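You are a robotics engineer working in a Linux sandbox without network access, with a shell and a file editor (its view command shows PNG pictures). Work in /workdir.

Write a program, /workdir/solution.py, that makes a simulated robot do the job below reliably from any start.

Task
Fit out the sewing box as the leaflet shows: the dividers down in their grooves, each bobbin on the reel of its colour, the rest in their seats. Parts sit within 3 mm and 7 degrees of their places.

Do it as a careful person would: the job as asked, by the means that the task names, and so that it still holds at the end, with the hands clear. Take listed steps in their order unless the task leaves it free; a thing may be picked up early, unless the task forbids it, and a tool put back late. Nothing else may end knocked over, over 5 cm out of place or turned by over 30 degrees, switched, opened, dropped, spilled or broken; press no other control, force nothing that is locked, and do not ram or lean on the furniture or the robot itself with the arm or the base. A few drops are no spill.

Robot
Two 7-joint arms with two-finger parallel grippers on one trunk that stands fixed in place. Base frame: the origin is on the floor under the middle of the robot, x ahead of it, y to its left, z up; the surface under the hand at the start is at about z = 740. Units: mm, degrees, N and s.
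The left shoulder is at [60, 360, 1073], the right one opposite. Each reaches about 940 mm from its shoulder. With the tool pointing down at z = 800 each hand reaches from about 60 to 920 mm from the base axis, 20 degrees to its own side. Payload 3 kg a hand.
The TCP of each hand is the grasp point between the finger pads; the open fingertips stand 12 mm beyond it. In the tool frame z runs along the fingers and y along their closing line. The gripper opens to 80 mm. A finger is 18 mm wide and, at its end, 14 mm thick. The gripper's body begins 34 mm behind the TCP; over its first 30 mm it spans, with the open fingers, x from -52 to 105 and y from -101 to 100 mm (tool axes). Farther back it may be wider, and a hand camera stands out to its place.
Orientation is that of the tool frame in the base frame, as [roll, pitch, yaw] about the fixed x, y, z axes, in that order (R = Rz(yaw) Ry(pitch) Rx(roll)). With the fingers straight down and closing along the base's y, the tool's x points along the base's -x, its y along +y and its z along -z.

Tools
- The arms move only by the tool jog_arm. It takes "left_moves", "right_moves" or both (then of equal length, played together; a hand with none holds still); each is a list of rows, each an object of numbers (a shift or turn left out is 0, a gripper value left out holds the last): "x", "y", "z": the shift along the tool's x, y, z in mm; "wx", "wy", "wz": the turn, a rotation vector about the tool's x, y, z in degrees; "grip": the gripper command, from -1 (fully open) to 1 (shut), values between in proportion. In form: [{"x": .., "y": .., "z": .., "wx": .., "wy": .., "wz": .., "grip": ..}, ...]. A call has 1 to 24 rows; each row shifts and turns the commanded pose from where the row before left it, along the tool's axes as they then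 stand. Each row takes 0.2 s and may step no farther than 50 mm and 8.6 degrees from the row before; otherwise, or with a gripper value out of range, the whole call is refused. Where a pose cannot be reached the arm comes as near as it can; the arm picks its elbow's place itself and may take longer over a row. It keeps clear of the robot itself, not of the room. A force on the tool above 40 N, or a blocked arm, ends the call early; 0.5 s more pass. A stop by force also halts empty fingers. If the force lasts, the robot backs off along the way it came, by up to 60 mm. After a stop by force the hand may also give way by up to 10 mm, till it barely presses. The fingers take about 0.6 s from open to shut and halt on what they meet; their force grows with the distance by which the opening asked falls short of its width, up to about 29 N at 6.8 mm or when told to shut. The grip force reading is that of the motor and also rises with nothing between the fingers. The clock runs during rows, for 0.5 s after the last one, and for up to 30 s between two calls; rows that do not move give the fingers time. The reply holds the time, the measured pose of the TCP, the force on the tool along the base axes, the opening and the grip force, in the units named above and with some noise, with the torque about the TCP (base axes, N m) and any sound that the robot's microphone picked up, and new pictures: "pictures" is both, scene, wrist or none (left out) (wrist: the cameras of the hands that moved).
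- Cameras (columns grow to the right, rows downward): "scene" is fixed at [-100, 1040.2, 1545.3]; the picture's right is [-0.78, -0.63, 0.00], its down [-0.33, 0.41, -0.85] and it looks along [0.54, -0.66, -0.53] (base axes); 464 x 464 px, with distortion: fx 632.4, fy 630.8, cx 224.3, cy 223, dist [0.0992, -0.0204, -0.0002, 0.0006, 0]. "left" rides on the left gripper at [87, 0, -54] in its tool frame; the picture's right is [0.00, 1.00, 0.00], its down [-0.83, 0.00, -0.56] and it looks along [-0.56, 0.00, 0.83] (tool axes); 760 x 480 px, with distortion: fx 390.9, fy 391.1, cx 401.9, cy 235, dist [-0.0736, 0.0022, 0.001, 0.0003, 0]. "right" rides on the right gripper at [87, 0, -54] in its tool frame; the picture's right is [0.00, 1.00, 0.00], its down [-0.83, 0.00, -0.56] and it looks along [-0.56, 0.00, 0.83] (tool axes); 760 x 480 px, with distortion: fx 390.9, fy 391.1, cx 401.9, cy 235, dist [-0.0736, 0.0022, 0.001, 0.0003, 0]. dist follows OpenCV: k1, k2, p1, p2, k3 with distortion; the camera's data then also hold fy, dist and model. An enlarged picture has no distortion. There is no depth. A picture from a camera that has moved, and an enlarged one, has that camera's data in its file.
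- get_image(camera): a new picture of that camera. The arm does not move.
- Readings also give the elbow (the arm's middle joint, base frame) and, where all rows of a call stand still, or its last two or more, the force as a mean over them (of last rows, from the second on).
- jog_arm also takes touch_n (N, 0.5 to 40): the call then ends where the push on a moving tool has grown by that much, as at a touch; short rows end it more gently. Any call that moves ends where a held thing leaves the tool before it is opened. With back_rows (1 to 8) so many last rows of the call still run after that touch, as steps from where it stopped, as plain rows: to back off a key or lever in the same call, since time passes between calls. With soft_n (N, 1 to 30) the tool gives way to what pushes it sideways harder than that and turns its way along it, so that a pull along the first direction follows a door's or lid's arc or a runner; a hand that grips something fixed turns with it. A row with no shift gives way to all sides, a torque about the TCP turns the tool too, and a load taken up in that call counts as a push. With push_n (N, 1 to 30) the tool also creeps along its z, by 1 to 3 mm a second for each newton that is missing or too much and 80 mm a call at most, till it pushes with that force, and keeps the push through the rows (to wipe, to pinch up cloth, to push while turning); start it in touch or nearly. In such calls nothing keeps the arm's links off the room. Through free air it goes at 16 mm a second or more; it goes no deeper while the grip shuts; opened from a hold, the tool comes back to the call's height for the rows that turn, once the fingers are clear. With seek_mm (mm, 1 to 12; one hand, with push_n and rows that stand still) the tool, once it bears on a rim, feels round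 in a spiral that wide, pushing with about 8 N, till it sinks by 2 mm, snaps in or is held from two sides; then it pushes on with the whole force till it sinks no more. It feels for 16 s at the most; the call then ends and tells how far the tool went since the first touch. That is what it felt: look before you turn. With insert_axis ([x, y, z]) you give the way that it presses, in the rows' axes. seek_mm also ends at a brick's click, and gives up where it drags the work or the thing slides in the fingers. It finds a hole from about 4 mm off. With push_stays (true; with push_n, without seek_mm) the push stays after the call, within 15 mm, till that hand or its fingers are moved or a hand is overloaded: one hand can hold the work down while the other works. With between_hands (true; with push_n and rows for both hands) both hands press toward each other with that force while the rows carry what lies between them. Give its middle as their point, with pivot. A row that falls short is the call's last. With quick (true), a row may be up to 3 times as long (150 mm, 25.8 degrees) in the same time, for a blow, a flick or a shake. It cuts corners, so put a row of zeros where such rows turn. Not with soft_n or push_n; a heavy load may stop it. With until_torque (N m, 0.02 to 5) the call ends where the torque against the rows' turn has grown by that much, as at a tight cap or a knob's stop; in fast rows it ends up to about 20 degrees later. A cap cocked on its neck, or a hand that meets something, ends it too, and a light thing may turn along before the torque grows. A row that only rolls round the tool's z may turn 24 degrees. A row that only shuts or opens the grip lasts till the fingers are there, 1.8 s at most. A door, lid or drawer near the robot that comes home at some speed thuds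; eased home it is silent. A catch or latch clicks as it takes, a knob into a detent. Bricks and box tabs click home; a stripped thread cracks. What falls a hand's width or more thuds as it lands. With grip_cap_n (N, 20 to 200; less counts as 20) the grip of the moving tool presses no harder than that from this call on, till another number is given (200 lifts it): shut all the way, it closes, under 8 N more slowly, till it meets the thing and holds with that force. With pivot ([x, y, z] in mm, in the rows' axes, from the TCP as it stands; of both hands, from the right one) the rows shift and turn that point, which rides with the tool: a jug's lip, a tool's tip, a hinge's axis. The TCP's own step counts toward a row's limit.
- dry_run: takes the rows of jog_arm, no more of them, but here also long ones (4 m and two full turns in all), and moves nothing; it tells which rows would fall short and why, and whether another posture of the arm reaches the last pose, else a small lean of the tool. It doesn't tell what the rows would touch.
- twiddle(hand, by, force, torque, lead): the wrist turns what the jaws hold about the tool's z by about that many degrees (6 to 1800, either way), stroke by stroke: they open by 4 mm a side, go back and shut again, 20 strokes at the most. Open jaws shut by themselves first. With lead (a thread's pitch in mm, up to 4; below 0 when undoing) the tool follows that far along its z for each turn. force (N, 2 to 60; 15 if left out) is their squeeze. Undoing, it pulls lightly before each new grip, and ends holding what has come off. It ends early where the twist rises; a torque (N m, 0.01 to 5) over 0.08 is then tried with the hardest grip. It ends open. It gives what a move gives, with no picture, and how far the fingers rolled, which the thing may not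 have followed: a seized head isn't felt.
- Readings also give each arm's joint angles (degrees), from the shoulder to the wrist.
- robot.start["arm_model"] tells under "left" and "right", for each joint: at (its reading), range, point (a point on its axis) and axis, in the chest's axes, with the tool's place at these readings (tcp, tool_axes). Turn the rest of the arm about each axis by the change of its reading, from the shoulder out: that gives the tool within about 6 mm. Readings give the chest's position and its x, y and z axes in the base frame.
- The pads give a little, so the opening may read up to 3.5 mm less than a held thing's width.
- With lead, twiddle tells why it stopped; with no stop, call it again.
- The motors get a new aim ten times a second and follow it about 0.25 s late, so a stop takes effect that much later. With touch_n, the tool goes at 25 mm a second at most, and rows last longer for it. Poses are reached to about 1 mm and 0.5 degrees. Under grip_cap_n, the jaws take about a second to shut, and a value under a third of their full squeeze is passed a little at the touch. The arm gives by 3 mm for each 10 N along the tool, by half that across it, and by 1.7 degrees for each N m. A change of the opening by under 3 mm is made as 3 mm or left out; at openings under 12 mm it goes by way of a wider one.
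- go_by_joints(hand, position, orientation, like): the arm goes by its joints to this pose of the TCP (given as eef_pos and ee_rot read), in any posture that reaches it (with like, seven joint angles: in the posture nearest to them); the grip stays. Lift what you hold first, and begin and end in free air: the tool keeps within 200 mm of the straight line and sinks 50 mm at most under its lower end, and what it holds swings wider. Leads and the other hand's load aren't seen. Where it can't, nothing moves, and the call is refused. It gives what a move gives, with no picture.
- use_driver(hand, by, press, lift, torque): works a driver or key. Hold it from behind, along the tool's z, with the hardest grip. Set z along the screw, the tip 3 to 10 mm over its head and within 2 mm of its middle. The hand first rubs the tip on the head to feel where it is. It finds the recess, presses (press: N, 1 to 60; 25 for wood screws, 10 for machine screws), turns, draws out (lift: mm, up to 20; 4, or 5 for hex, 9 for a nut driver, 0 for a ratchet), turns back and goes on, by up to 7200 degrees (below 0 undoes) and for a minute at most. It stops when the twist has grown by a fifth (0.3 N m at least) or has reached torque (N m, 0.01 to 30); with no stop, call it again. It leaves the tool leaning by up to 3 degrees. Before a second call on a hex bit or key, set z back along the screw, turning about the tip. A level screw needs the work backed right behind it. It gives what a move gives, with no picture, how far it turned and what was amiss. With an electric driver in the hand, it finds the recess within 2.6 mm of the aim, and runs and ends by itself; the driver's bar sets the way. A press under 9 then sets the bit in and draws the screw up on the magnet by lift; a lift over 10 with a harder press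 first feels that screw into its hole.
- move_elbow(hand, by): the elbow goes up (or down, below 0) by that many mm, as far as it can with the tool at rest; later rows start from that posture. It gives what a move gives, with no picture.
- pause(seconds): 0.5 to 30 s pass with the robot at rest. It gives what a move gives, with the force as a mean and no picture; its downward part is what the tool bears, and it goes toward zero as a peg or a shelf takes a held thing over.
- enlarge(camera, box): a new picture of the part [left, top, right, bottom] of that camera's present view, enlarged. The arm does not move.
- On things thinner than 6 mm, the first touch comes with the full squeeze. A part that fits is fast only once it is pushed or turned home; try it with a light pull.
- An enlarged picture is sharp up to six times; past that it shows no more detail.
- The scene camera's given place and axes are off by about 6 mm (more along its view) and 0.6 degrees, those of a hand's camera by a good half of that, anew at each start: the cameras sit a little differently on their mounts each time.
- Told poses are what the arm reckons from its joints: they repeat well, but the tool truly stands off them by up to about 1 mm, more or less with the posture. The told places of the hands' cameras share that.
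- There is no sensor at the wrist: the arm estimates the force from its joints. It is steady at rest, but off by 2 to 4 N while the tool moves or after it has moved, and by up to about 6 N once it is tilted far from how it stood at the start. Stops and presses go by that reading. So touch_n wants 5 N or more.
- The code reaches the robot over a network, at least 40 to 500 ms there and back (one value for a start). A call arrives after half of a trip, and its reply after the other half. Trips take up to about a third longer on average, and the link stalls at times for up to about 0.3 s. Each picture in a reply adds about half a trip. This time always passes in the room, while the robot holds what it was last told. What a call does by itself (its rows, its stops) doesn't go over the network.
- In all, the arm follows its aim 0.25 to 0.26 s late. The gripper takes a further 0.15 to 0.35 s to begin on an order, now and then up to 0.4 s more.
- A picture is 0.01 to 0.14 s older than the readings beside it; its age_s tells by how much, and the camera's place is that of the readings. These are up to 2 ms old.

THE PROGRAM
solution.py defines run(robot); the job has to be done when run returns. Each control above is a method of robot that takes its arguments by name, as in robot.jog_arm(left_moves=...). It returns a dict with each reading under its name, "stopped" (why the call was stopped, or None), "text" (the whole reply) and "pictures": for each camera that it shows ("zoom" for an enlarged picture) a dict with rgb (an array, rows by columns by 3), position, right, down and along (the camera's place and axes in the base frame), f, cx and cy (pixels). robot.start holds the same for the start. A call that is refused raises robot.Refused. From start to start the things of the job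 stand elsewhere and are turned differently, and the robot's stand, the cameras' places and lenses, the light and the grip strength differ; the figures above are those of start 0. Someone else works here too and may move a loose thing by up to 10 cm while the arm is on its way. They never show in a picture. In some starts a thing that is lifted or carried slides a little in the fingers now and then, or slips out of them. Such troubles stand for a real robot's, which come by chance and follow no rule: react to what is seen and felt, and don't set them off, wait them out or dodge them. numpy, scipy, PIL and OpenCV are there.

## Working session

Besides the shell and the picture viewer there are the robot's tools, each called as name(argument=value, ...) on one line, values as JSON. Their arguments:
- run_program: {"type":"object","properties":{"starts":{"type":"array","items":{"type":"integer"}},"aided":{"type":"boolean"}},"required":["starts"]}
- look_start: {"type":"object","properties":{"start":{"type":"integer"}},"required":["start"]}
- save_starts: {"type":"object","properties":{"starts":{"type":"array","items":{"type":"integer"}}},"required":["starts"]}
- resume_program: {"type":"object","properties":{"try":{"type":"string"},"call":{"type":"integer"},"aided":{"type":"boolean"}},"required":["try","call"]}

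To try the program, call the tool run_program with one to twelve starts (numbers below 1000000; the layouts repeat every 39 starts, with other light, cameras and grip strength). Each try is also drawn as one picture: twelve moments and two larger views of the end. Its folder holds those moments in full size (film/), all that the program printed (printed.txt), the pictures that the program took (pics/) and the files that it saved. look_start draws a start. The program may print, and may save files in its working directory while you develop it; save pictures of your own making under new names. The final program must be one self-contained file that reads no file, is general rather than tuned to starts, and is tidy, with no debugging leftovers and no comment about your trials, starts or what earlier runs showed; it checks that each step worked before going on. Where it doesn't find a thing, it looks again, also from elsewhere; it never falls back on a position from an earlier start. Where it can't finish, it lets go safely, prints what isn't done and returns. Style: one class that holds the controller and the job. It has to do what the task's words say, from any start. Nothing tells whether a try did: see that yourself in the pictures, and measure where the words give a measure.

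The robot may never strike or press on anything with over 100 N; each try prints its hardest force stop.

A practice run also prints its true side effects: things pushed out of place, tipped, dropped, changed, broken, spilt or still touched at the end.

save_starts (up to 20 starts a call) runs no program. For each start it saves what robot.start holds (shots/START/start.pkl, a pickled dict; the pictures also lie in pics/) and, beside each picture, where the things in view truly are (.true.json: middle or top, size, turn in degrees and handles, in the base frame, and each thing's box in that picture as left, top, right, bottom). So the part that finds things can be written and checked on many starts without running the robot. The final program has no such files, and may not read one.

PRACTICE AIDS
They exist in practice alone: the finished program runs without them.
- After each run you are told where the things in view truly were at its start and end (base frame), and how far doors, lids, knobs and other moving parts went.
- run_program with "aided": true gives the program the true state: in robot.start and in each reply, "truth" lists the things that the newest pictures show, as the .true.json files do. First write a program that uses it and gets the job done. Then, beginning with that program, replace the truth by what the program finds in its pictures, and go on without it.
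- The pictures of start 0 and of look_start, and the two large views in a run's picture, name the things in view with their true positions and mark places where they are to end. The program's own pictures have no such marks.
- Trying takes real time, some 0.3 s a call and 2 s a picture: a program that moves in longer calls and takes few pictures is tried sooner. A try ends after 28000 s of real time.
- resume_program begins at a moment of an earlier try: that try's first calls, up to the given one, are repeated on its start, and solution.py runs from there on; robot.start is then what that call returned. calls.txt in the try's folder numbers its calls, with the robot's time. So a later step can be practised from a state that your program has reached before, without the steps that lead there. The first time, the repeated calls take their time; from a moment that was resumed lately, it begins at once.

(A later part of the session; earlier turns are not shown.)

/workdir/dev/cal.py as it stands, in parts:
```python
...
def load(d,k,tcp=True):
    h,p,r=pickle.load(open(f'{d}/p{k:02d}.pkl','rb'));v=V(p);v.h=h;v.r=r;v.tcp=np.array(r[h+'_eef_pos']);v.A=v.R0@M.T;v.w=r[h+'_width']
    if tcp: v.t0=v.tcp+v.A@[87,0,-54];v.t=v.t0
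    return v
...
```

View /workdir/pics/a.png

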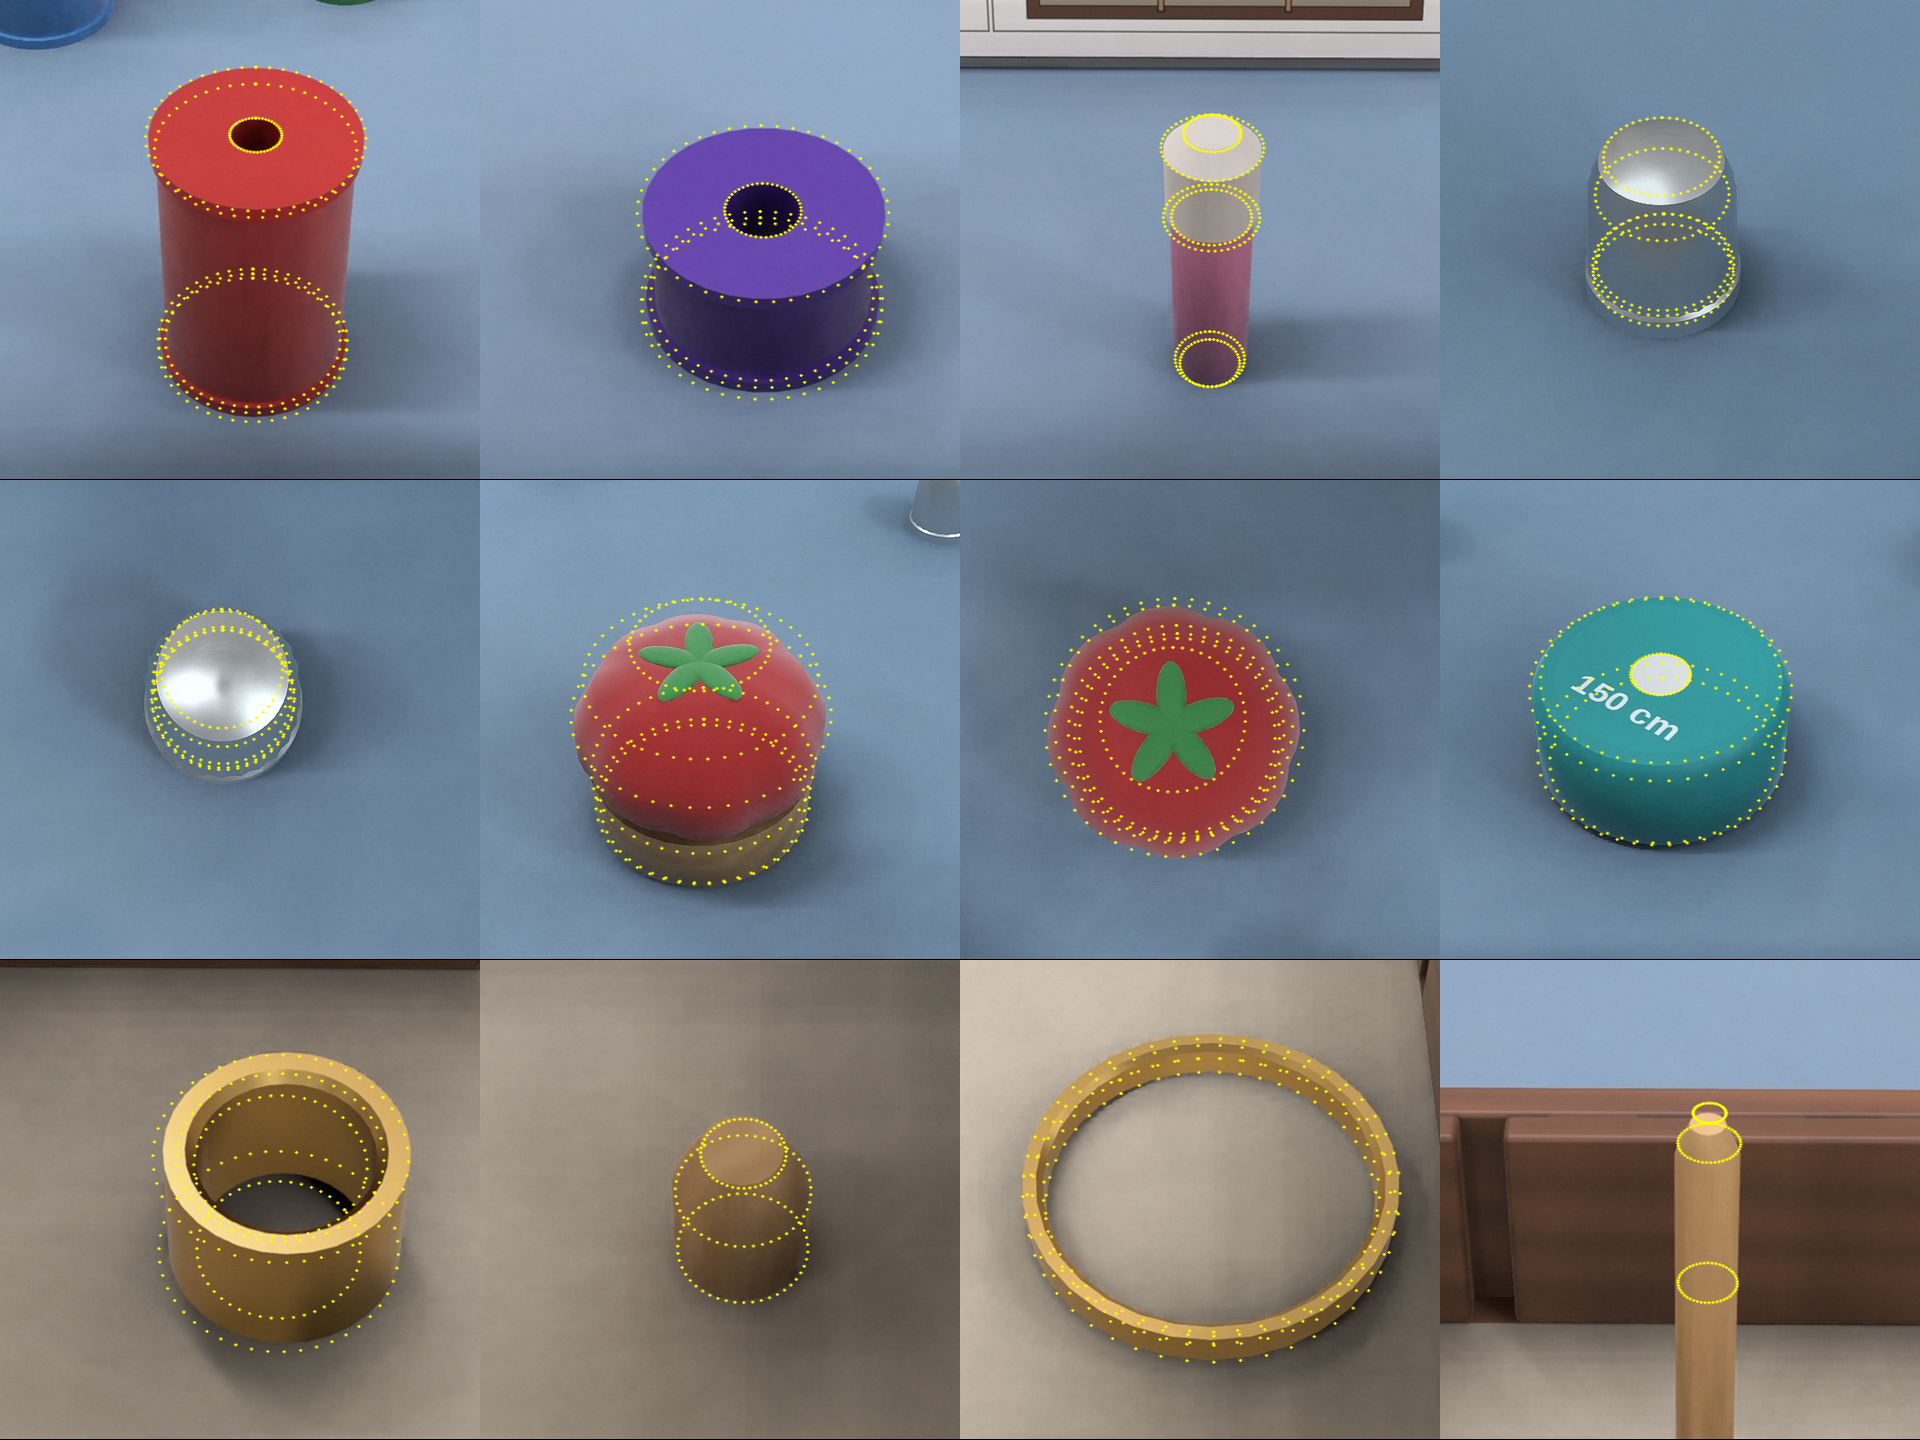

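```bash
cd /workdir && ls && ls dev runs && cat dev/vis.py dev/motion.py
```

```text
allt.pkl
dev
pics
runs
shots
solution.py
start0
tab.py
dev:
X.pkl
cal.py
fing.py
geo.py
head.py
mont.py
motion.py
prof.py
vis.py

runs:
002_start1
004_start0
005_start0
006_start0
007_start0
008_start0
008_start10
008_start14
008_start20
008_start24
008_start25
008_start26
008_start27
008_start29
008_start32
008_start4
008_start9
import numpy as np, cv2, pickle, re
from scipy.spatial.transform import Rotation as Rot
from scipy.optimize import least_squares
np.set_printoptions(precision=3,suppress=True,linewidth=200)
def rz(a):
    a=np.radians(a);c,s=np.cos(a),np.sin(a);return np.array([[c,-s,0],[s,c,0],[0,0,1]])
class V:
    def __init__(s,p):
        s.rgb=p['rgb'];s.img=cv2.GaussianBlur(p['rgb'].astype(np.float32),(0,0),0.6)
        R=np.array([p['right'],p['down'],p['along']]).T;u,_,vt=np.linalg.svd(R);s.R0=u@vt;s.t0=np.array(p['position'],float)
        s.R,s.t=s.R0.copy(),s.t0.copy()
        s.f=np.array([p['f'],p.get('fy',p['f'])]);s.c=np.array([p['cx'],p['cy']]);s.d=np.array(p.get('dist',np.zeros(5)),float)
    def cal(s,c):
        s.R=s.R0@Rot.from_rotvec(c[3:6],degrees=True).as_matrix();s.t=s.t0+s.R0@c[:3]
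    def proj(s,P):
        q=(np.asarray(P,float)-s.t)@s.R;x=q[...,0]/q[...,2];y=q[...,1]/q[...,2];k1,k2,p1,p2,k3=s.d
        r=x*x+y*y;g=1+r*(k1+r*(k2+r*k3))
        return np.stack([x*g+2*p1*x*y+p2*(r+2*x*x),y*g+p1*(r+2*y*y)+2*p2*x*y],-1)*s.f+s.c
    def ray(s,u):
        u=np.asarray(u,float);K=np.array([[s.f[0],0,s.c[0]],[0,s.f[1],s.c[1]],[0,0,1]])
        n=cv2.undistortPoints(u.reshape(-1,1,2),K,s.d).reshape(-1,2)
        return (np.c_[n,np.ones(len(n))]@s.R.T).reshape(u.shape[:-1]+(3,))
    def onz(s,u,z):
        r=s.ray(u);return s.t+r*((z-s.t[2])/r[...,2:3])
    def samp(s,u):
        sh=u.shape[:-1];u=u.reshape(-1,sh[-1],2).astype(np.float32)
        return cv2.remap(s.img,u[...,0],u[...,1],cv2.INTER_LINEAR,borderMode=cv2.BORDER_REPLICATE).reshape(sh+(3,))
def tri(vs,us):
    A=np.zeros((3,3));b=np.zeros(3)
    for v,u in zip(vs,us):
        r=v.ray(np.array(u,float));r/=np.linalg.norm(r);M=np.eye(3)-np.outer(r,r);A+=M;b+=M@v.t
    return np.linalg.solve(A,b)
def edges(v,P,T,L):
    u=v.proj(P);t=v.proj(P+T*0.1)-u;t/=np.linalg.norm(t,axis=1,keepdims=True);n=np.c_[-t[:,1],t[:,0]]
    o=np.arange(-L-1,L+1.01,0.5)
    c=sum(v.samp(u[:,None]+n[:,None]*o[None,:,None]+t[:,None]*a) for a in(-1,0,1))/3
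    g=np.linalg.norm(c[:,2:]-c[:,:-2],axis=2);oo=o[1:-1];k=np.argmax(g[:,1:-1],1)+1;i=np.arange(len(P))
    a,b,cc=g[i,k-1],g[i,k],g[i,k+1];d=oo[k]+0.25*(a-cc)/np.minimum(a-2*b+cc,-1e-6)
    h,w=v.img.shape[:2]
    ok=(b>=a)&(b>=cc)&(b>4)&(u[:,0]>L+2)&(u[:,0]<w-L-3)&(u[:,1]>L+2)&(u[:,1]<h-L-3)
    return u+n*d[:,None],n,ok,b
def gn(res,x,scale,iters=4,npri=0):
    x=x.copy()
    for it in range(iters):
        r=res(x);J=np.stack([(res(x+np.eye(len(x))[i]*1e-3)-r)/1e-3 for i in range(len(x))],1)
        w=1/(1+(r/scale)**2)
        if npri: w[-npri:]=1
        H=J.T@(J*w[:,None])+1e-3*np.eye(len(x));x-=np.linalg.solve(H,J.T@(w*r))
    return x,res(x)
import numpy as np, pickle
from scipy.spatial.transform import Rotation
TABLE = 740.0
DOWN = np.diag([-1.0, 1.0, -1.0])
SHOULDER = {"left": np.array([60.0, 360.0, 1073.0]), "right": np.array([60.0, -360.0, 1073.0])}
YAW_RANGE = {"left": (-195.0, 105.0), "right": (-105.0, 195.0)}
CAMERA_AT = np.array([87.0, 0.0, -54.0])
CAMERA_AXES = np.array([[0, 1, 0], [-0.827, 0, -0.5622], [-0.5622, 0, 0.827]]).T
class M:
    def __init__(self, robot):
        self.robot=robot; self.read=dict(robot.start); self.aim={h:np.zeros(6) for h in SHOULDER}
        self.aim={h:self.measured(h) for h in SHOULDER}; self.n=0
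    @staticmethod
    def turn(v): return Rotation.from_rotvec(v,degrees=True).as_matrix()
    def axes(self,pose): return self.turn([pose[4],pose[5],0])@self.turn([0,0,pose[3]])@DOWN
    def measured(self,hand):
        R=Rotation.from_euler('xyz',self.read[hand+'_ee_rot'],degrees=True).as_matrix()
        lean=np.cross([0,0,-1.],R[:,2]); s=np.linalg.norm(lean); lean*=np.degrees(np.arctan2(s,-R[2,2]))/max(s,1e-9)
        F=self.turn(-lean)@R@DOWN; yaw=np.degrees(np.arctan2(F[1,0],F[0,0])); y0=self.aim[hand][3]
        return np.r_[self.read[hand+'_eef_pos'],y0+(yaw-y0+180)%360-180,lean[:2]]
    def rows(self,poses,start):
        out=[]
        for b in poses:
            A=self.axes(start)
            out.append(dict(zip(('x','y','z','wx','wy','wz'),map(float,np.r_[A.T@(b[:3]-start[:3]),Rotation.from_matrix(A.T@self.axes(b)).as_rotvec(degrees=True)]))));start=b
        return out
    def steps(self,a,b): return int(max(1,np.ceil(np.linalg.norm(b[:3]-a[:3])/45),np.ceil(np.linalg.norm(b[3:]-a[3:])/8)))
    def both(self,goals,grip=None,**k):
        goals={h:np.array(g,float) for h,g in goals.items()}
        n=max(self.steps(self.aim[h],g) for h,g in goals.items())
        P={h:list(np.linspace(self.aim[h],g,n+1)[1:])+[g]*2 for h,g in goals.items()}
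        for i in range(0,n+2,24):
            a={h+'_moves':self.rows(P[h][i:i+24],self.aim[h]) for h in goals}
            if grip is not None:
                for v in a.values(): v[0]['grip']=grip
            r=self.robot.jog_arm(**a,**(k if i+24>=n+2 else {}));self.read.update(r)
            for h in goals:
                self.aim[h]=P[h][i:i+24][-1]
                m=self.measured(h)
                if np.abs(m-self.aim[h]).max()>4: print('short',h,self.aim[h].round(),m.round(),r['text'][:200]);self.aim[h]=m
        for h,p in r['pictures'].items():
            pickle.dump((h,p,{k:v for k,v in self.read.items() if k!='pictures'}),open(f'p{self.n:02d}.pkl','wb'));self.n+=1
    def azimuth(self,hand,p): return np.degrees(np.arctan2(p[1]-SHOULDER[hand][1],p[0]-SHOULDER[hand][0]))
    def stretch(self,hand,pose):
        z=self.axes(pose)[:,2];w=pose[:3]-207*z-SHOULDER[hand];u=w-z*(w@z)
        return np.linalg.norm(w-88*u/np.linalg.norm(u))
    def view(self,target,yaw,slant,dist):
        a=np.radians(yaw);pose=np.r_[0,0,0,yaw,np.array([-np.sin(a),np.cos(a)])*(34.2-slant)];R=self.axes(pose)
        pose[:3]=target-dist*R@CAMERA_AXES[:,2]-R@CAMERA_AT
        return pose
```

```bash
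cd /workdir && cat dev/cal.py dev/fing.py dev/prof.py dev/mont.py solution.py
```

```text
import sys;sys.path.insert(0,'/workdir/dev')
from vis import *
allt=pickle.load(open('/workdir/allt.pkl','rb'))
M=np.array([[0,1,0],[-.827,0,-.5622],[-.5622,0,.827]]).T;u_,_,vt_=np.linalg.svd(M);M=u_@vt_
def load(d,k,tcp=True):
    h,p,r=pickle.load(open(f'{d}/p{k:02d}.pkl','rb'));v=V(p);v.h=h;v.r=r;v.tcp=np.array(r[h+'_eef_pos']);v.A=v.R0@M.T;v.w=r[h+'_width']
    if tcp: v.t0=v.tcp+v.A@[87,0,-54];v.t=v.t0
    return v
def sedges(v,P,T,W,L):
    u=v.proj(P);t=v.proj(P+T*0.1)-u;t/=np.linalg.norm(t,axis=1,keepdims=True);n=np.c_[-t[:,1],t[:,0]]
    o=np.arange(-L-1,L+1.01,0.5)
    c=sum(v.samp(u[:,None]+n[:,None]*o[None,:,None]+t[:,None]*a) for a in(-1.5,0,1.5))/3
    g=np.einsum('ijk,ik->ij',c[:,2:]-c[:,:-2],W);oo=o[1:-1];k=np.argmax(g[:,1:-1],1)+1;i=np.arange(len(P))
    a,b,cc=g[i,k-1],g[i,k],g[i,k+1];d=oo[k]+0.25*(a-cc)/np.minimum(a-2*b+cc,-1e-6)
    h,w=v.img.shape[:2]
    ok=(b>=a)&(b>=cc)&(b>2)&(u[:,0]>L+2)&(u[:,0]<w-L-3)&(u[:,1]>L+2)&(u[:,1]<h-L-3)&((P-v.t)@v.R[:,2]>0.5*np.linalg.norm(P-v.t,axis=1))
    return u+n*d[:,None],n,ok,b
G=dict(H=35,rho=.8,wx=131.2,wy=76.2,fl=9.1,p1=-109.2,p2=-68.1,p3=-20,p4=68.1,p5=109.2,py=40.1,pr=2.55,rb=0.5)
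def model(g,c):
    P=[];T=[];W=[];N=[]
    def line(a,b,n,w,name):
        s=np.linspace(.04,.96,n)[:,None];P.append(a+(b-a)*s);T.append(np.tile((b-a)/np.linalg.norm(b-a),(n,1)));W.append(np.tile(w,(n,1)));N.extend([name]*n)
    Z=np.array([0,0,1.])
    for o,half,ln,inn in[((1,0,0),140,85,g['wx']),((0,1,0),85,140,g['wy']),((-1,0,0),140,85,g['wx']),((0,-1,0),85,140,g['wy'])]:
        o=np.array(o,float);t=np.cross(Z,o);d=c@o;n=int(ln/4)
        def rnd(a,z,rho,sg):
            r=np.array([a-d,z-c[2]]);r/=np.linalg.norm(r);return o*(a-sg*rho*r[1])+Z*(z+sg*rho*r[0])
        m=rnd(half-g['rb'],g['rb'],g['rb'],1) if d>half else rnd(half-g['rho'],g['H']-g['rho'],g['rho'],1)
        line(m-t*ln,m+t*ln,n,[-1,0,.7],'out%d'%(d>half))
        m=o*inn+Z*g['fl'] if d<(131 if half>100 else 76) else rnd(inn+g['rho'],g['H']-g['rho'],g['rho'],-1)
        line(m-t*(ln-10),m+t*(ln-10),n,[.4,-1,0],'in%d'%(m[2]>20))
    for k in range(1,6):
        x,y,r=g[f'p{k}'],g['py'],g['pr'];d=np.array([c[0]-x,c[1]-y,0]);d/=np.linalg.norm(d);s=np.cross(Z,d)*r
        if np.hypot(c[0]-G[f'p{k}'],c[1]-40)>40:
            line(np.array([x,y,14])+s,np.array([x,y,60])+s,8,[-.8,0,1],'pin');line(np.array([x,y,60])-s,np.array([x,y,14])-s,8,[-.8,0,1],'pin')
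    return np.vstack(P),np.vstack(T),np.vstack(W),np.array(N)
def calib(s,tcp=True,geo=False):
    vs=[load(f'/workdir/runs/008_start{s}',k,tcp) for k in[8,9,10,11,12,13,15,16,17,18]]
    b=allt[s]['sewing box'];names=list(G);ng=len(names)
    x=np.r_[np.zeros(12),b['centre'][:2],740,b['yaw'],[G[n] for n in names],np.zeros(6*len(vs))].astype(float);x0=x.copy()
    pw=np.r_[[.05,.05,.05,.5,.5,.5]*2,0,0,1,0,[0.01 if geo else 1e3]*ng,[1.5,1.5,1.5,20,20,20]*len(vs)]
    def pr(x,i,c):
        v=vs[i];v.cal(x[(0 if v.h=='left' else 6):][:6]+x[16+ng+6*i:22+ng+6*i]);R=rz(x[15])
        if c is None: c=(v.t-x[12:15])@R
        P,T,W,N=model(dict(zip(names,x[16:])),c);return c,P@R.T+x[12:15],T@R.T,W,N
    for L in[9,6,4,3,2,1.5]:
        obs=[]
        for i,v in enumerate(vs):
            c,P,T,W,N=pr(x,i,None);u,n,ok,_=sedges(v,P,T,W,L);ok&=~((u[:,1]>335)&(abs(u[:,0]-395)>125));obs.append((c,u,n,ok,N))
        for it in range(2):
            H=np.diag(pw**2+1e-6);g=pw**2*(x-x0);rs=[]
            for i,(c,u,n,ok,N) in enumerate(obs):
                f=lambda x:((lambda P:vs[i].proj(P))(pr(x,i,c)[1])-u)
                res=lambda x:(f(x)*n).sum(1)[ok]
                idx=list(range(0 if vs[i].h=='left' else 6,6 if vs[i].h=='left' else 12))+list(range(12,16+(ng if geo and L<4 else 0)))+list(range(16+ng+6*i,22+ng+6*i))
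                r=res(x);J=np.stack([(res(x+np.eye(len(x))[j]*1e-3)-r)/1e-3 for j in idx],1);w=1/(1+(r/(L/4))**2)
                H[np.ix_(idx,idx)]+=J.T@(J*w[:,None]);g[idx]+=J.T@(w*r);rs.append(r)
            x-=np.linalg.solve(H,g)
    N=np.concatenate([o[4][o[3]] for o in obs]);r=np.concatenate(rs);e=x[16+ng:].reshape(-1,6)
    print(s,x[:12].round(2),(x[12:16]-x0[12:16]).round(2),'view',e[:,:3].std().round(2),e[:,3:].std().round(3),{str(n):(round(float(np.median(r[N==n])),2),round(float(np.median(abs(r[N==n]))),2)) for n in sorted(set(N))} if not geo else x[16:16+ng].round(2))
    return x
if __name__=='__main__':
    X={}
    for s in[0,4,9,10,14,20,24,25,26,27,29,32]:
        X[s]=calib(s,True,True)
    print(dict(zip(G,np.median([x[16:16+len(G)] for x in X.values()],0).round(2).tolist())))
    for s in[0,4,9,10]: calib(s,False,False);calib(s,True,False)
    pickle.dump(X,open('/workdir/dev/X.pkl','wb'))
import sys;sys.path.insert(0,'/workdir/dev')
import cal
from cal import *
cal.G.update(H=35.6,rho=1.1,wx=130.9,wy=75.9,fl=9.7,p1=-109,p2=-68,p3=-20,p4=68,p5=109,py=40,pr=2.5,rb=1.0)
SS=[0,4,9,10,14,20,24,25,26,27,29,32]
X={s:calib(s) for s in SS}
v=load('/workdir/runs/008_start27',10);v.cal(X[27][:6])
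def tool(v,u,x):
    r=v.ray(np.array(u,float))@v.A;t=(v.t-v.tcp)@v.A;return t+r*(x-t[0])/r[0]
for n,u,x in[('a',(178,349),9),('a',(591,346.5),9),('b',(149,405),9),('b',(620,403),9),('c',(154,406),9),('d',(182,449),-9),('d',(589,446),-9)]: print(n,tool(v,u,x))
def fm(q,w):
    xa,ya,za,xb,yb,zb,yc,xd,yd,zd=q;P=[];T=[];s=np.linspace(.15,.85,6)[:,None]
    L=[((xa,1,za),(xa,ya,za)),((xa,ya,za),(xb,yb,zb)),((xb,yc,zb),(xd,yd,zd)),((xd,yd,zd),(xd,1,zd))]
    for sg in(1,-1):
        for a,b in L:
            a=(np.array(a)+[0,w/2,0])*[1,sg,1];b=(np.array(b)+[0,w/2,0])*[1,sg,1]
            if sg>0:a,b=b,a
            P.append(a+(b-a)*s);T.append(np.tile((b-a)/np.linalg.norm(b-a),(6,1)))
    return np.vstack(P),np.vstack(T)
a=tool(v,(178,349),9);b=tool(v,(149,405),9);c=tool(v,(154,406),9);d=tool(v,(182,449),-9)
q=np.array([9,-a[1]-40,a[2],9,-b[1]-40,b[2],-c[1]-40,-9,-d[1]-40,d[2]])
V_=[]
for s in SS:
    for k in[10,11,14,16,17,19]:
        v=load(f'/workdir/runs/008_start{s}',k);v.cal(X[s][:6] if v.h=='left' else X[s][6:12]);v.g=SS.index(s)*2+(v.h=='right');V_.append(v)
x=np.r_[q,np.zeros(72)]
for L in[7,4,2]:
    obs=[]
    for v in V_:
        P,T=fm(x[:10],v.w);P=P+x[10+3*v.g:13+3*v.g];obs.append(sedges(v,P@v.A.T+v.tcp,T@v.A.T,np.ones((len(P),3))/3,L))
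    def res(x): return np.r_[np.concatenate([((v.proj((fm(x[:10],v.w)[0]+x[10+3*v.g:13+3*v.g])@v.A.T+v.tcp)-o[0])*o[1]).sum(1)[o[2]] for v,o in zip(V_,obs)]),x[10:]*.3]
    x,r=gn(res,x,L/4,2,72);print(L,len(r),np.median(abs(r)),x[:10])
print(x[10:].reshape(-1,6).round(2)); print(x[10:].reshape(-1,3).std(0))
print(np.mean([X[s][14] for s in SS]))
import sys;sys.path.insert(0,'/workdir/dev')
from cal import *
from PIL import Image
X=pickle.load(open('/workdir/dev/X.pkl','rb'))[0]
L=open('/workdir/runs/006_start0/printed.txt').read().split('\n');vs={}
for l in L:
    if l.startswith(('left','right')): last=np.array(eval(re.findall(r'\[([^\]]*)\]',l)[1]))
    if l.startswith('snap'):
        k=int(l.split()[1]);h,p,r=pickle.load(open(f'/workdir/runs/006_start0/p{k:02d}.pkl','rb'));v=V(p);v.A=v.R0@M.T;v.t0=last+v.A@[87,0,-54];v.cal(X[:6] if h=='left' else X[6:12]);vs[k]=v
def circ(c,r,z,n=64):
    a=np.linspace(0,2*np.pi,n);return np.c_[c[0]+r*np.cos(a),c[1]+r*np.sin(a),c[2]+z+0*a]
def side(k,c,size,name):
    # picture resampled onto the vertical plane through the axis, facing the camera
    v=vs[k];d=np.r_[(c-v.t)[:2],0];d/=np.linalg.norm(d);e=np.cross(d,[0,0,1]);return d,e
Bx=lambda p: rz(-35.17)@np.array(p,float)+[470.72,194.3,740]
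def ctr(k,u,z): return np.r_[vs[k].onz(np.array(u,float),740+z)[:2],740]
def U(x,y): return (759-(x%475)*1.6,478-(y%300)*1.6)
th=tri([vs[13],vs[14],vs[19]],[U(226,1001),U(701,1021),U(1185,1307)]);cu=tri([vs[15],vs[16],vs[18]],[U(1175,1012),U(1645,1055),U(698,1304)]);print(th,cu)
items=[(10,ctr(10,U(722,684),40),[(13.5,0),(13.5,2),(12.5,2),(12.5,38),(13.5,40),(3.2,40)]),
(11,ctr(11,U(1214,731),12),[(10.5,0),(10.5,1.5),(9.7,1.5),(10.5,12),(3.2,12)]),
(12,ctr(12,U(1670,683),64),[(6.5,0),(7.5,1.5),(7.5,44),(9,44),(9,61),(5,64)]),
(13,np.r_[th[:2],740],[(9.5,0),(9.5,2),(9,2.5),(8.6,15),(7.3,21.5)]),
(14,np.r_[th[:2],740],[(9.5,0),(9.5,2),(9,2.5),(8.6,15),(7.3,21.5)]),
(15,np.r_[cu[:2],740],[(24,0),(25,1),(25,12),(27.5,30),(24,40),(14,48)]),
(16,np.r_[cu[:2],740],[(24,0),(25,1),(25,12),(27.5,30),(24,40),(14,48)]),
(17,ctr(17,U(225,1321),20),[(20,0),(22,2),(22,18),(20,20),(5,20)]),
(5,Bx([20,40,0]),[(12,10),(12,26),(9.7,26),(8.2,24.5),(8.2,10)]),
(6,Bx([88,-39,0]),[(6.5,10),(6.5,20),(4,26)]),
(7,Bx([0,-39,0]),[(29,10),(29,15),(27.5,15),(26,13.5),(26,10)]),
(4,Bx([68,40,0]),[(2.5,50),(2.5,65),(1.3,68)])]
im=Image.new('RGB',(480*4,480*3))
for i,(k,c,pr) in enumerate(items):
    v=vs[k];a=v.rgb.copy()
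    for r,z in pr:
        for u in v.proj(circ(c,r,z,48)): cv2.circle(a,(int(u[0]*16),int(u[1]*16)),14,(255,255,0),-1,cv2.LINE_AA,4)
    im.paste(Image.fromarray(a[:,140:620]).rotate(180),(480*(i%4),480*(i//4)))
im.save('/workdir/pics/a.png')
import sys,pickle
from PIL import Image, ImageDraw
d=sys.argv[1];cols=int(sys.argv[2]);w=int(sys.argv[3]);ks=sys.argv[4:];h=w*480//760
im=Image.new('RGB',(w*cols,h*((len(ks)+cols-1)//cols)))
for i,k in enumerate(ks):
    a=Image.fromarray(pickle.load(open(f'{d}/p{int(k):02d}.pkl','rb'))[1]['rgb']).rotate(180).resize((w,h),Image.LANCZOS)
    ImageDraw.Draw(a).text((3,3),k,fill=(255,255,0));im.paste(a,(w*(i%cols),h*(i//cols)))
im.save('/workdir/pics/a.png')
import numpy as np, pickle
from scipy.spatial.transform import Rotation
TABLE = 740.0
DOWN = np.diag([-1.0, 1.0, -1.0])
SHOULDER = {"left": np.array([60.0, 360.0, 1073.0]), "right": np.array([60.0, -360.0, 1073.0])}
YAW_RANGE = {"left": (-195.0, 105.0), "right": (-105.0, 195.0)}
CAMERA_AT = np.array([87.0, 0.0, -54.0])
CAMERA_AXES = np.array([[0, 1, 0], [-0.827, 0, -0.5622], [-0.5622, 0, 0.827]]).T
class M:
    def __init__(self, robot):
        self.robot=robot; self.read=dict(robot.start); self.aim={h:np.zeros(6) for h in SHOULDER}
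        self.aim={h:self.measured(h) for h in SHOULDER}; self.n=0
    @staticmethod
    def turn(v): return Rotation.from_rotvec(v,degrees=True).as_matrix()
    def axes(self,pose): return self.turn([pose[4],pose[5],0])@self.turn([0,0,pose[3]])@DOWN
    def measured(self,hand):
        R=Rotation.from_euler('xyz',self.read[hand+'_ee_rot'],degrees=True).as_matrix()
        lean=np.cross([0,0,-1.],R[:,2]); s=np.linalg.norm(lean); lean*=np.degrees(np.arctan2(s,-R[2,2]))/max(s,1e-9)
        F=self.turn(-lean)@R@DOWN; yaw=np.degrees(np.arctan2(F[1,0],F[0,0])); y0=self.aim[hand][3]
        return np.r_[self.read[hand+'_eef_pos'],y0+(yaw-y0+180)%360-180,lean[:2]]
    def rows(self,poses,start):
        out=[]
        for b in poses:
            A=self.axes(start)
            out.append(dict(zip(('x','y','z','wx','wy','wz'),map(float,np.r_[A.T@(b[:3]-start[:3]),Rotation.from_matrix(A.T@self.axes(b)).as_rotvec(degrees=True)]))));start=b
        return out
    def steps(self,a,b): return int(max(1,np.ceil(np.linalg.norm(b[:3]-a[:3])/45),np.ceil(np.linalg.norm(b[3:]-a[3:])/8)))
    def both(self,goals,grip=None,**k):
        goals={h:np.array(g,float) for h,g in goals.items()}
        n=max(self.steps(self.aim[h],g) for h,g in goals.items())
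        P={h:list(np.linspace(self.aim[h],g,n+1)[1:])+[g]*2 for h,g in goals.items()}
        for i in range(0,n+2,24):
            a={h+'_moves':self.rows(P[h][i:i+24],self.aim[h]) for h in goals}
            if grip is not None:
                for v in a.values(): v[0]['grip']=grip
            r=self.robot.jog_arm(**a,**(k if i+24>=n+2 else {}));self.read.update(r)
            for h in goals:
                self.aim[h]=P[h][i:i+24][-1]
                m=self.measured(h)
                if np.abs(m-self.aim[h]).max()>4: print('short',h,self.aim[h].round(),m.round(),r['text'][:200]);self.aim[h]=m
        for h,p in r['pictures'].items():
            pickle.dump((h,p,{k:v for k,v in self.read.items() if k!='pictures'}),open(f'p{self.n:02d}.pkl','wb'));self.n+=1
    def azimuth(self,hand,p): return np.degrees(np.arctan2(p[1]-SHOULDER[hand][1],p[0]-SHOULDER[hand][0]))
    def stretch(self,hand,pose):
        z=self.axes(pose)[:,2];w=pose[:3]-207*z-SHOULDER[hand];u=w-z*(w@z)
        return np.linalg.norm(w-88*u/np.linalg.norm(u))
    def view(self,target,yaw,slant,dist):
        a=np.radians(yaw);pose=np.r_[0,0,0,yaw,np.array([-np.sin(a),np.cos(a)])*(34.2-slant)];R=self.axes(pose)
        pose[:3]=target-dist*R@CAMERA_AXES[:,2]-R@CAMERA_AT
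        return pose
def run(robot):
    m=M(robot)
    box=[t for t in robot.start['truth'] if t['name']=='sewing box'][0];B=np.array(box['centre']);B[2]=755
    V=lambda x,y,s,d:m.view(np.array([x,y,740.]),0,s,d)
    m.both({'left':V(480,200,20,420),'right':V(480,-280,20,420)},pictures='wrist')
    m.both({'left':V(520,450,20,420),'right':V(480,-40,20,420)},pictures='wrist')
    m.both({'left':V(760,450,30,420),'right':V(780,-40,30,420)},pictures='wrist')
    m.both({'left':V(780,200,30,420),'right':V(780,-280,30,420)},pictures='wrist')
    m.both({'right':[420,-380,1060,0,0,0]})
    for h in['left','right']:
        for dy,sl,d in ([(0,15,300),(85,40,300),(-90,20,300),(-180,35,280),(-120,50,280),(0,50,260)] if h=='left' else [(0,40,340),(-50,35,320),(50,45,340),(0,55,330)]):
            p=m.view(B,m.azimuth(h,B)+dy,sl,d)
            while m.stretch(h,p)>700: p[:2]+=0.02*(SHOULDER[h][:2]-p[:2])
            m.both({h:p},pictures='wrist')
        m.both({h:p},grip=0.0);m.both({h:p},pictures='wrist')
        m.both({h:[420,500 if h=='left' else -380,1060,0,0,0]},grip=-1.0)
```

View /workdir/start0/pics/000_left.png

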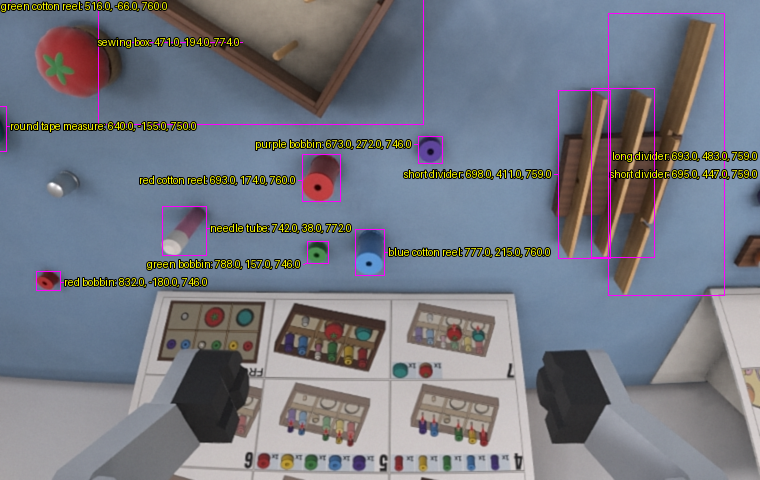

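```bash
cd /workdir && python3 dev/mont.py runs/008_start9 3 660 0 1 2 3 4 5 6 7 10 && python3 -c "
import pickle
a=pickle.load(open('allt.pkl','rb'))
for k,v in a[9].items(): print(k,v)
print(open('runs/008_start9/printed.txt').read()[:600])
"; ls runs/008_start9 | head -40
```

```text
sewing box {'name': 'sewing box', 'centre': [674.0, 134.0, 774.0], 'size': [280.0, 170.0, 68.0], 'yaw': -91.0, 'tilt': 0, 'foot_top_z': [740.0, 808.0], 'box': [605, 137, 819, 322]}
long divider {'name': 'long divider', 'centre': [722.0, 437.0, 759.0], 'size': [269.0, 4.0, 26.0], 'yaw': -30.0, 'tilt': 0, 'foot_top_z': [746.0, 772.0]}
short divider[704.0, 406.0, 759.0] {'name': 'short divider', 'centre': [704.0, 406.0, 759.0], 'size': [159.0, 4.0, 26.0], 'yaw': -30.0, 'tilt': 0, 'foot_top_z': [746.0, 772.0]}
short divider[686.0, 375.0, 759.0] {'name': 'short divider', 'centre': [686.0, 375.0, 759.0], 'size': [159.0, 4.0, 26.0], 'yaw': -30.0, 'tilt': 0, 'foot_top_z': [746.0, 772.0]}
red cotton reel {'name': 'red cotton reel', 'centre': [864.0, -223.0, 760.0], 'size': [27.0, 27.0, 40.0], 'yaw': 93.0, 'tilt': 0, 'foot_top_z': [740.0, 780.0], 'box': [389, 353, 414, 398]}
red bobbin {'name': 'red bobbin', 'centre': [495.0, 120.0, 746.0], 'size': [21.0, 21.0, 12.0], 'yaw': -142.0, 'tilt': 0, 'foot_top_z': [740.0, 752.0]}
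yellow cotton reel {'name': 'yellow cotton reel', 'centre': [744.0, -114.0, 760.0], 'size': [27.0, 27.0, 40.0], 'yaw': 111.0, 'tilt': 0, 'foot_top_z': [740.0, 780.0], 'box': [493, 275, 531, 324]}
yellow bobbin {'name': 'yellow bobbin', 'centre': [448.0, 70.0, 746.0], 'size': [21.0, 21.0, 12.0], 'yaw': -130.0, 'tilt': 0, 'foot_top_z': [740.0, 752.0]}
green cotton reel {'name': 'green cotton reel', 'centre': [819.0, -94.0, 760.0], 'size': [27.0, 27.0, 40.0], 'yaw': 13.0, 'tilt': 0, 'foot_top_z': [740.0, 780.0], 'box': [502, 327, 537, 372]}
green bobbin {'name': 'green bobbin', 'centre': [507.0, 22.0, 746.0], 'size': [21.0, 21.0, 12.0], 'yaw': 93.0, 'tilt': 0, 'foot_top_z': [740.0, 752.0], 'box': [718, 20, 760, 56]}
blue cotton reel {'name': 'blue cotton reel', 'centre': [585.0, -43.0, 760.0], 'size': [27.0, 27.0, 40.0], 'yaw': 152.0, 'tilt': 0, 'foot_top_z': [740.0, 780.0], 'box': [605, 118, 667, 172]}
blue bobbin {'name': 'blue bobbin', 'centre': [747.0, -341.0, 746.0], 'size': [21.0, 21.0, 12.0], 'yaw': -169.0, 'tilt': 0, 'foot_top_z': [740.0, 752.0], 'box': [272, 281, 295, 304]}
purple cotton reel {'name': 'purple cotton reel', 'centre': [831.0, 141.0, 760.0], 'size': [27.0, 27.0, 40.0], 'yaw': 96.0, 'tilt': 0, 'foot_top_z': [740.0, 780.0], 'box': [692, 329, 739, 373]}
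purple bobbin {'name': 'purple bobbin', 'centre': [710.0, -238.0, 746.0], 'size': [21.0, 21.0, 12.0], 'yaw': 101.0, 'tilt': 0, 'foot_top_z': [740.0, 752.0], 'box': [373, 252, 395, 276]}
needle tube {'name': 'needle tube', 'centre': [770.0, -196.0, 772.0], 'size': [18.0, 18.0, 64.0], 'yaw': 152.0, 'tilt': 0, 'foot_top_z': [740.0, 804.0], 'box': [418, 299, 438, 357]}
round tape measure {'name': 'round tape measure', 'centre': [678.0, -181.0, 750.0], 'size': [44.0, 44.0, 20.0], 'yaw': -154.0, 'tilt': 0, 'foot_top_z': [740.0, 760.0], 'box': [421, 213, 472, 262]}

calls.txt
film
film.png
p00.pkl
p01.pkl
p02.pkl
p03.pkl
p04.pkl
p05.pkl
p06.pkl
p07.pkl
p08.pkl
p09.pkl
p10.pkl
p11.pkl
p12.pkl
p13.pkl
p14.pkl
p15.pkl
p16.pkl
p17.pkl
p18.pkl
p19.pkl
pics
printed.txt
solution.py
```

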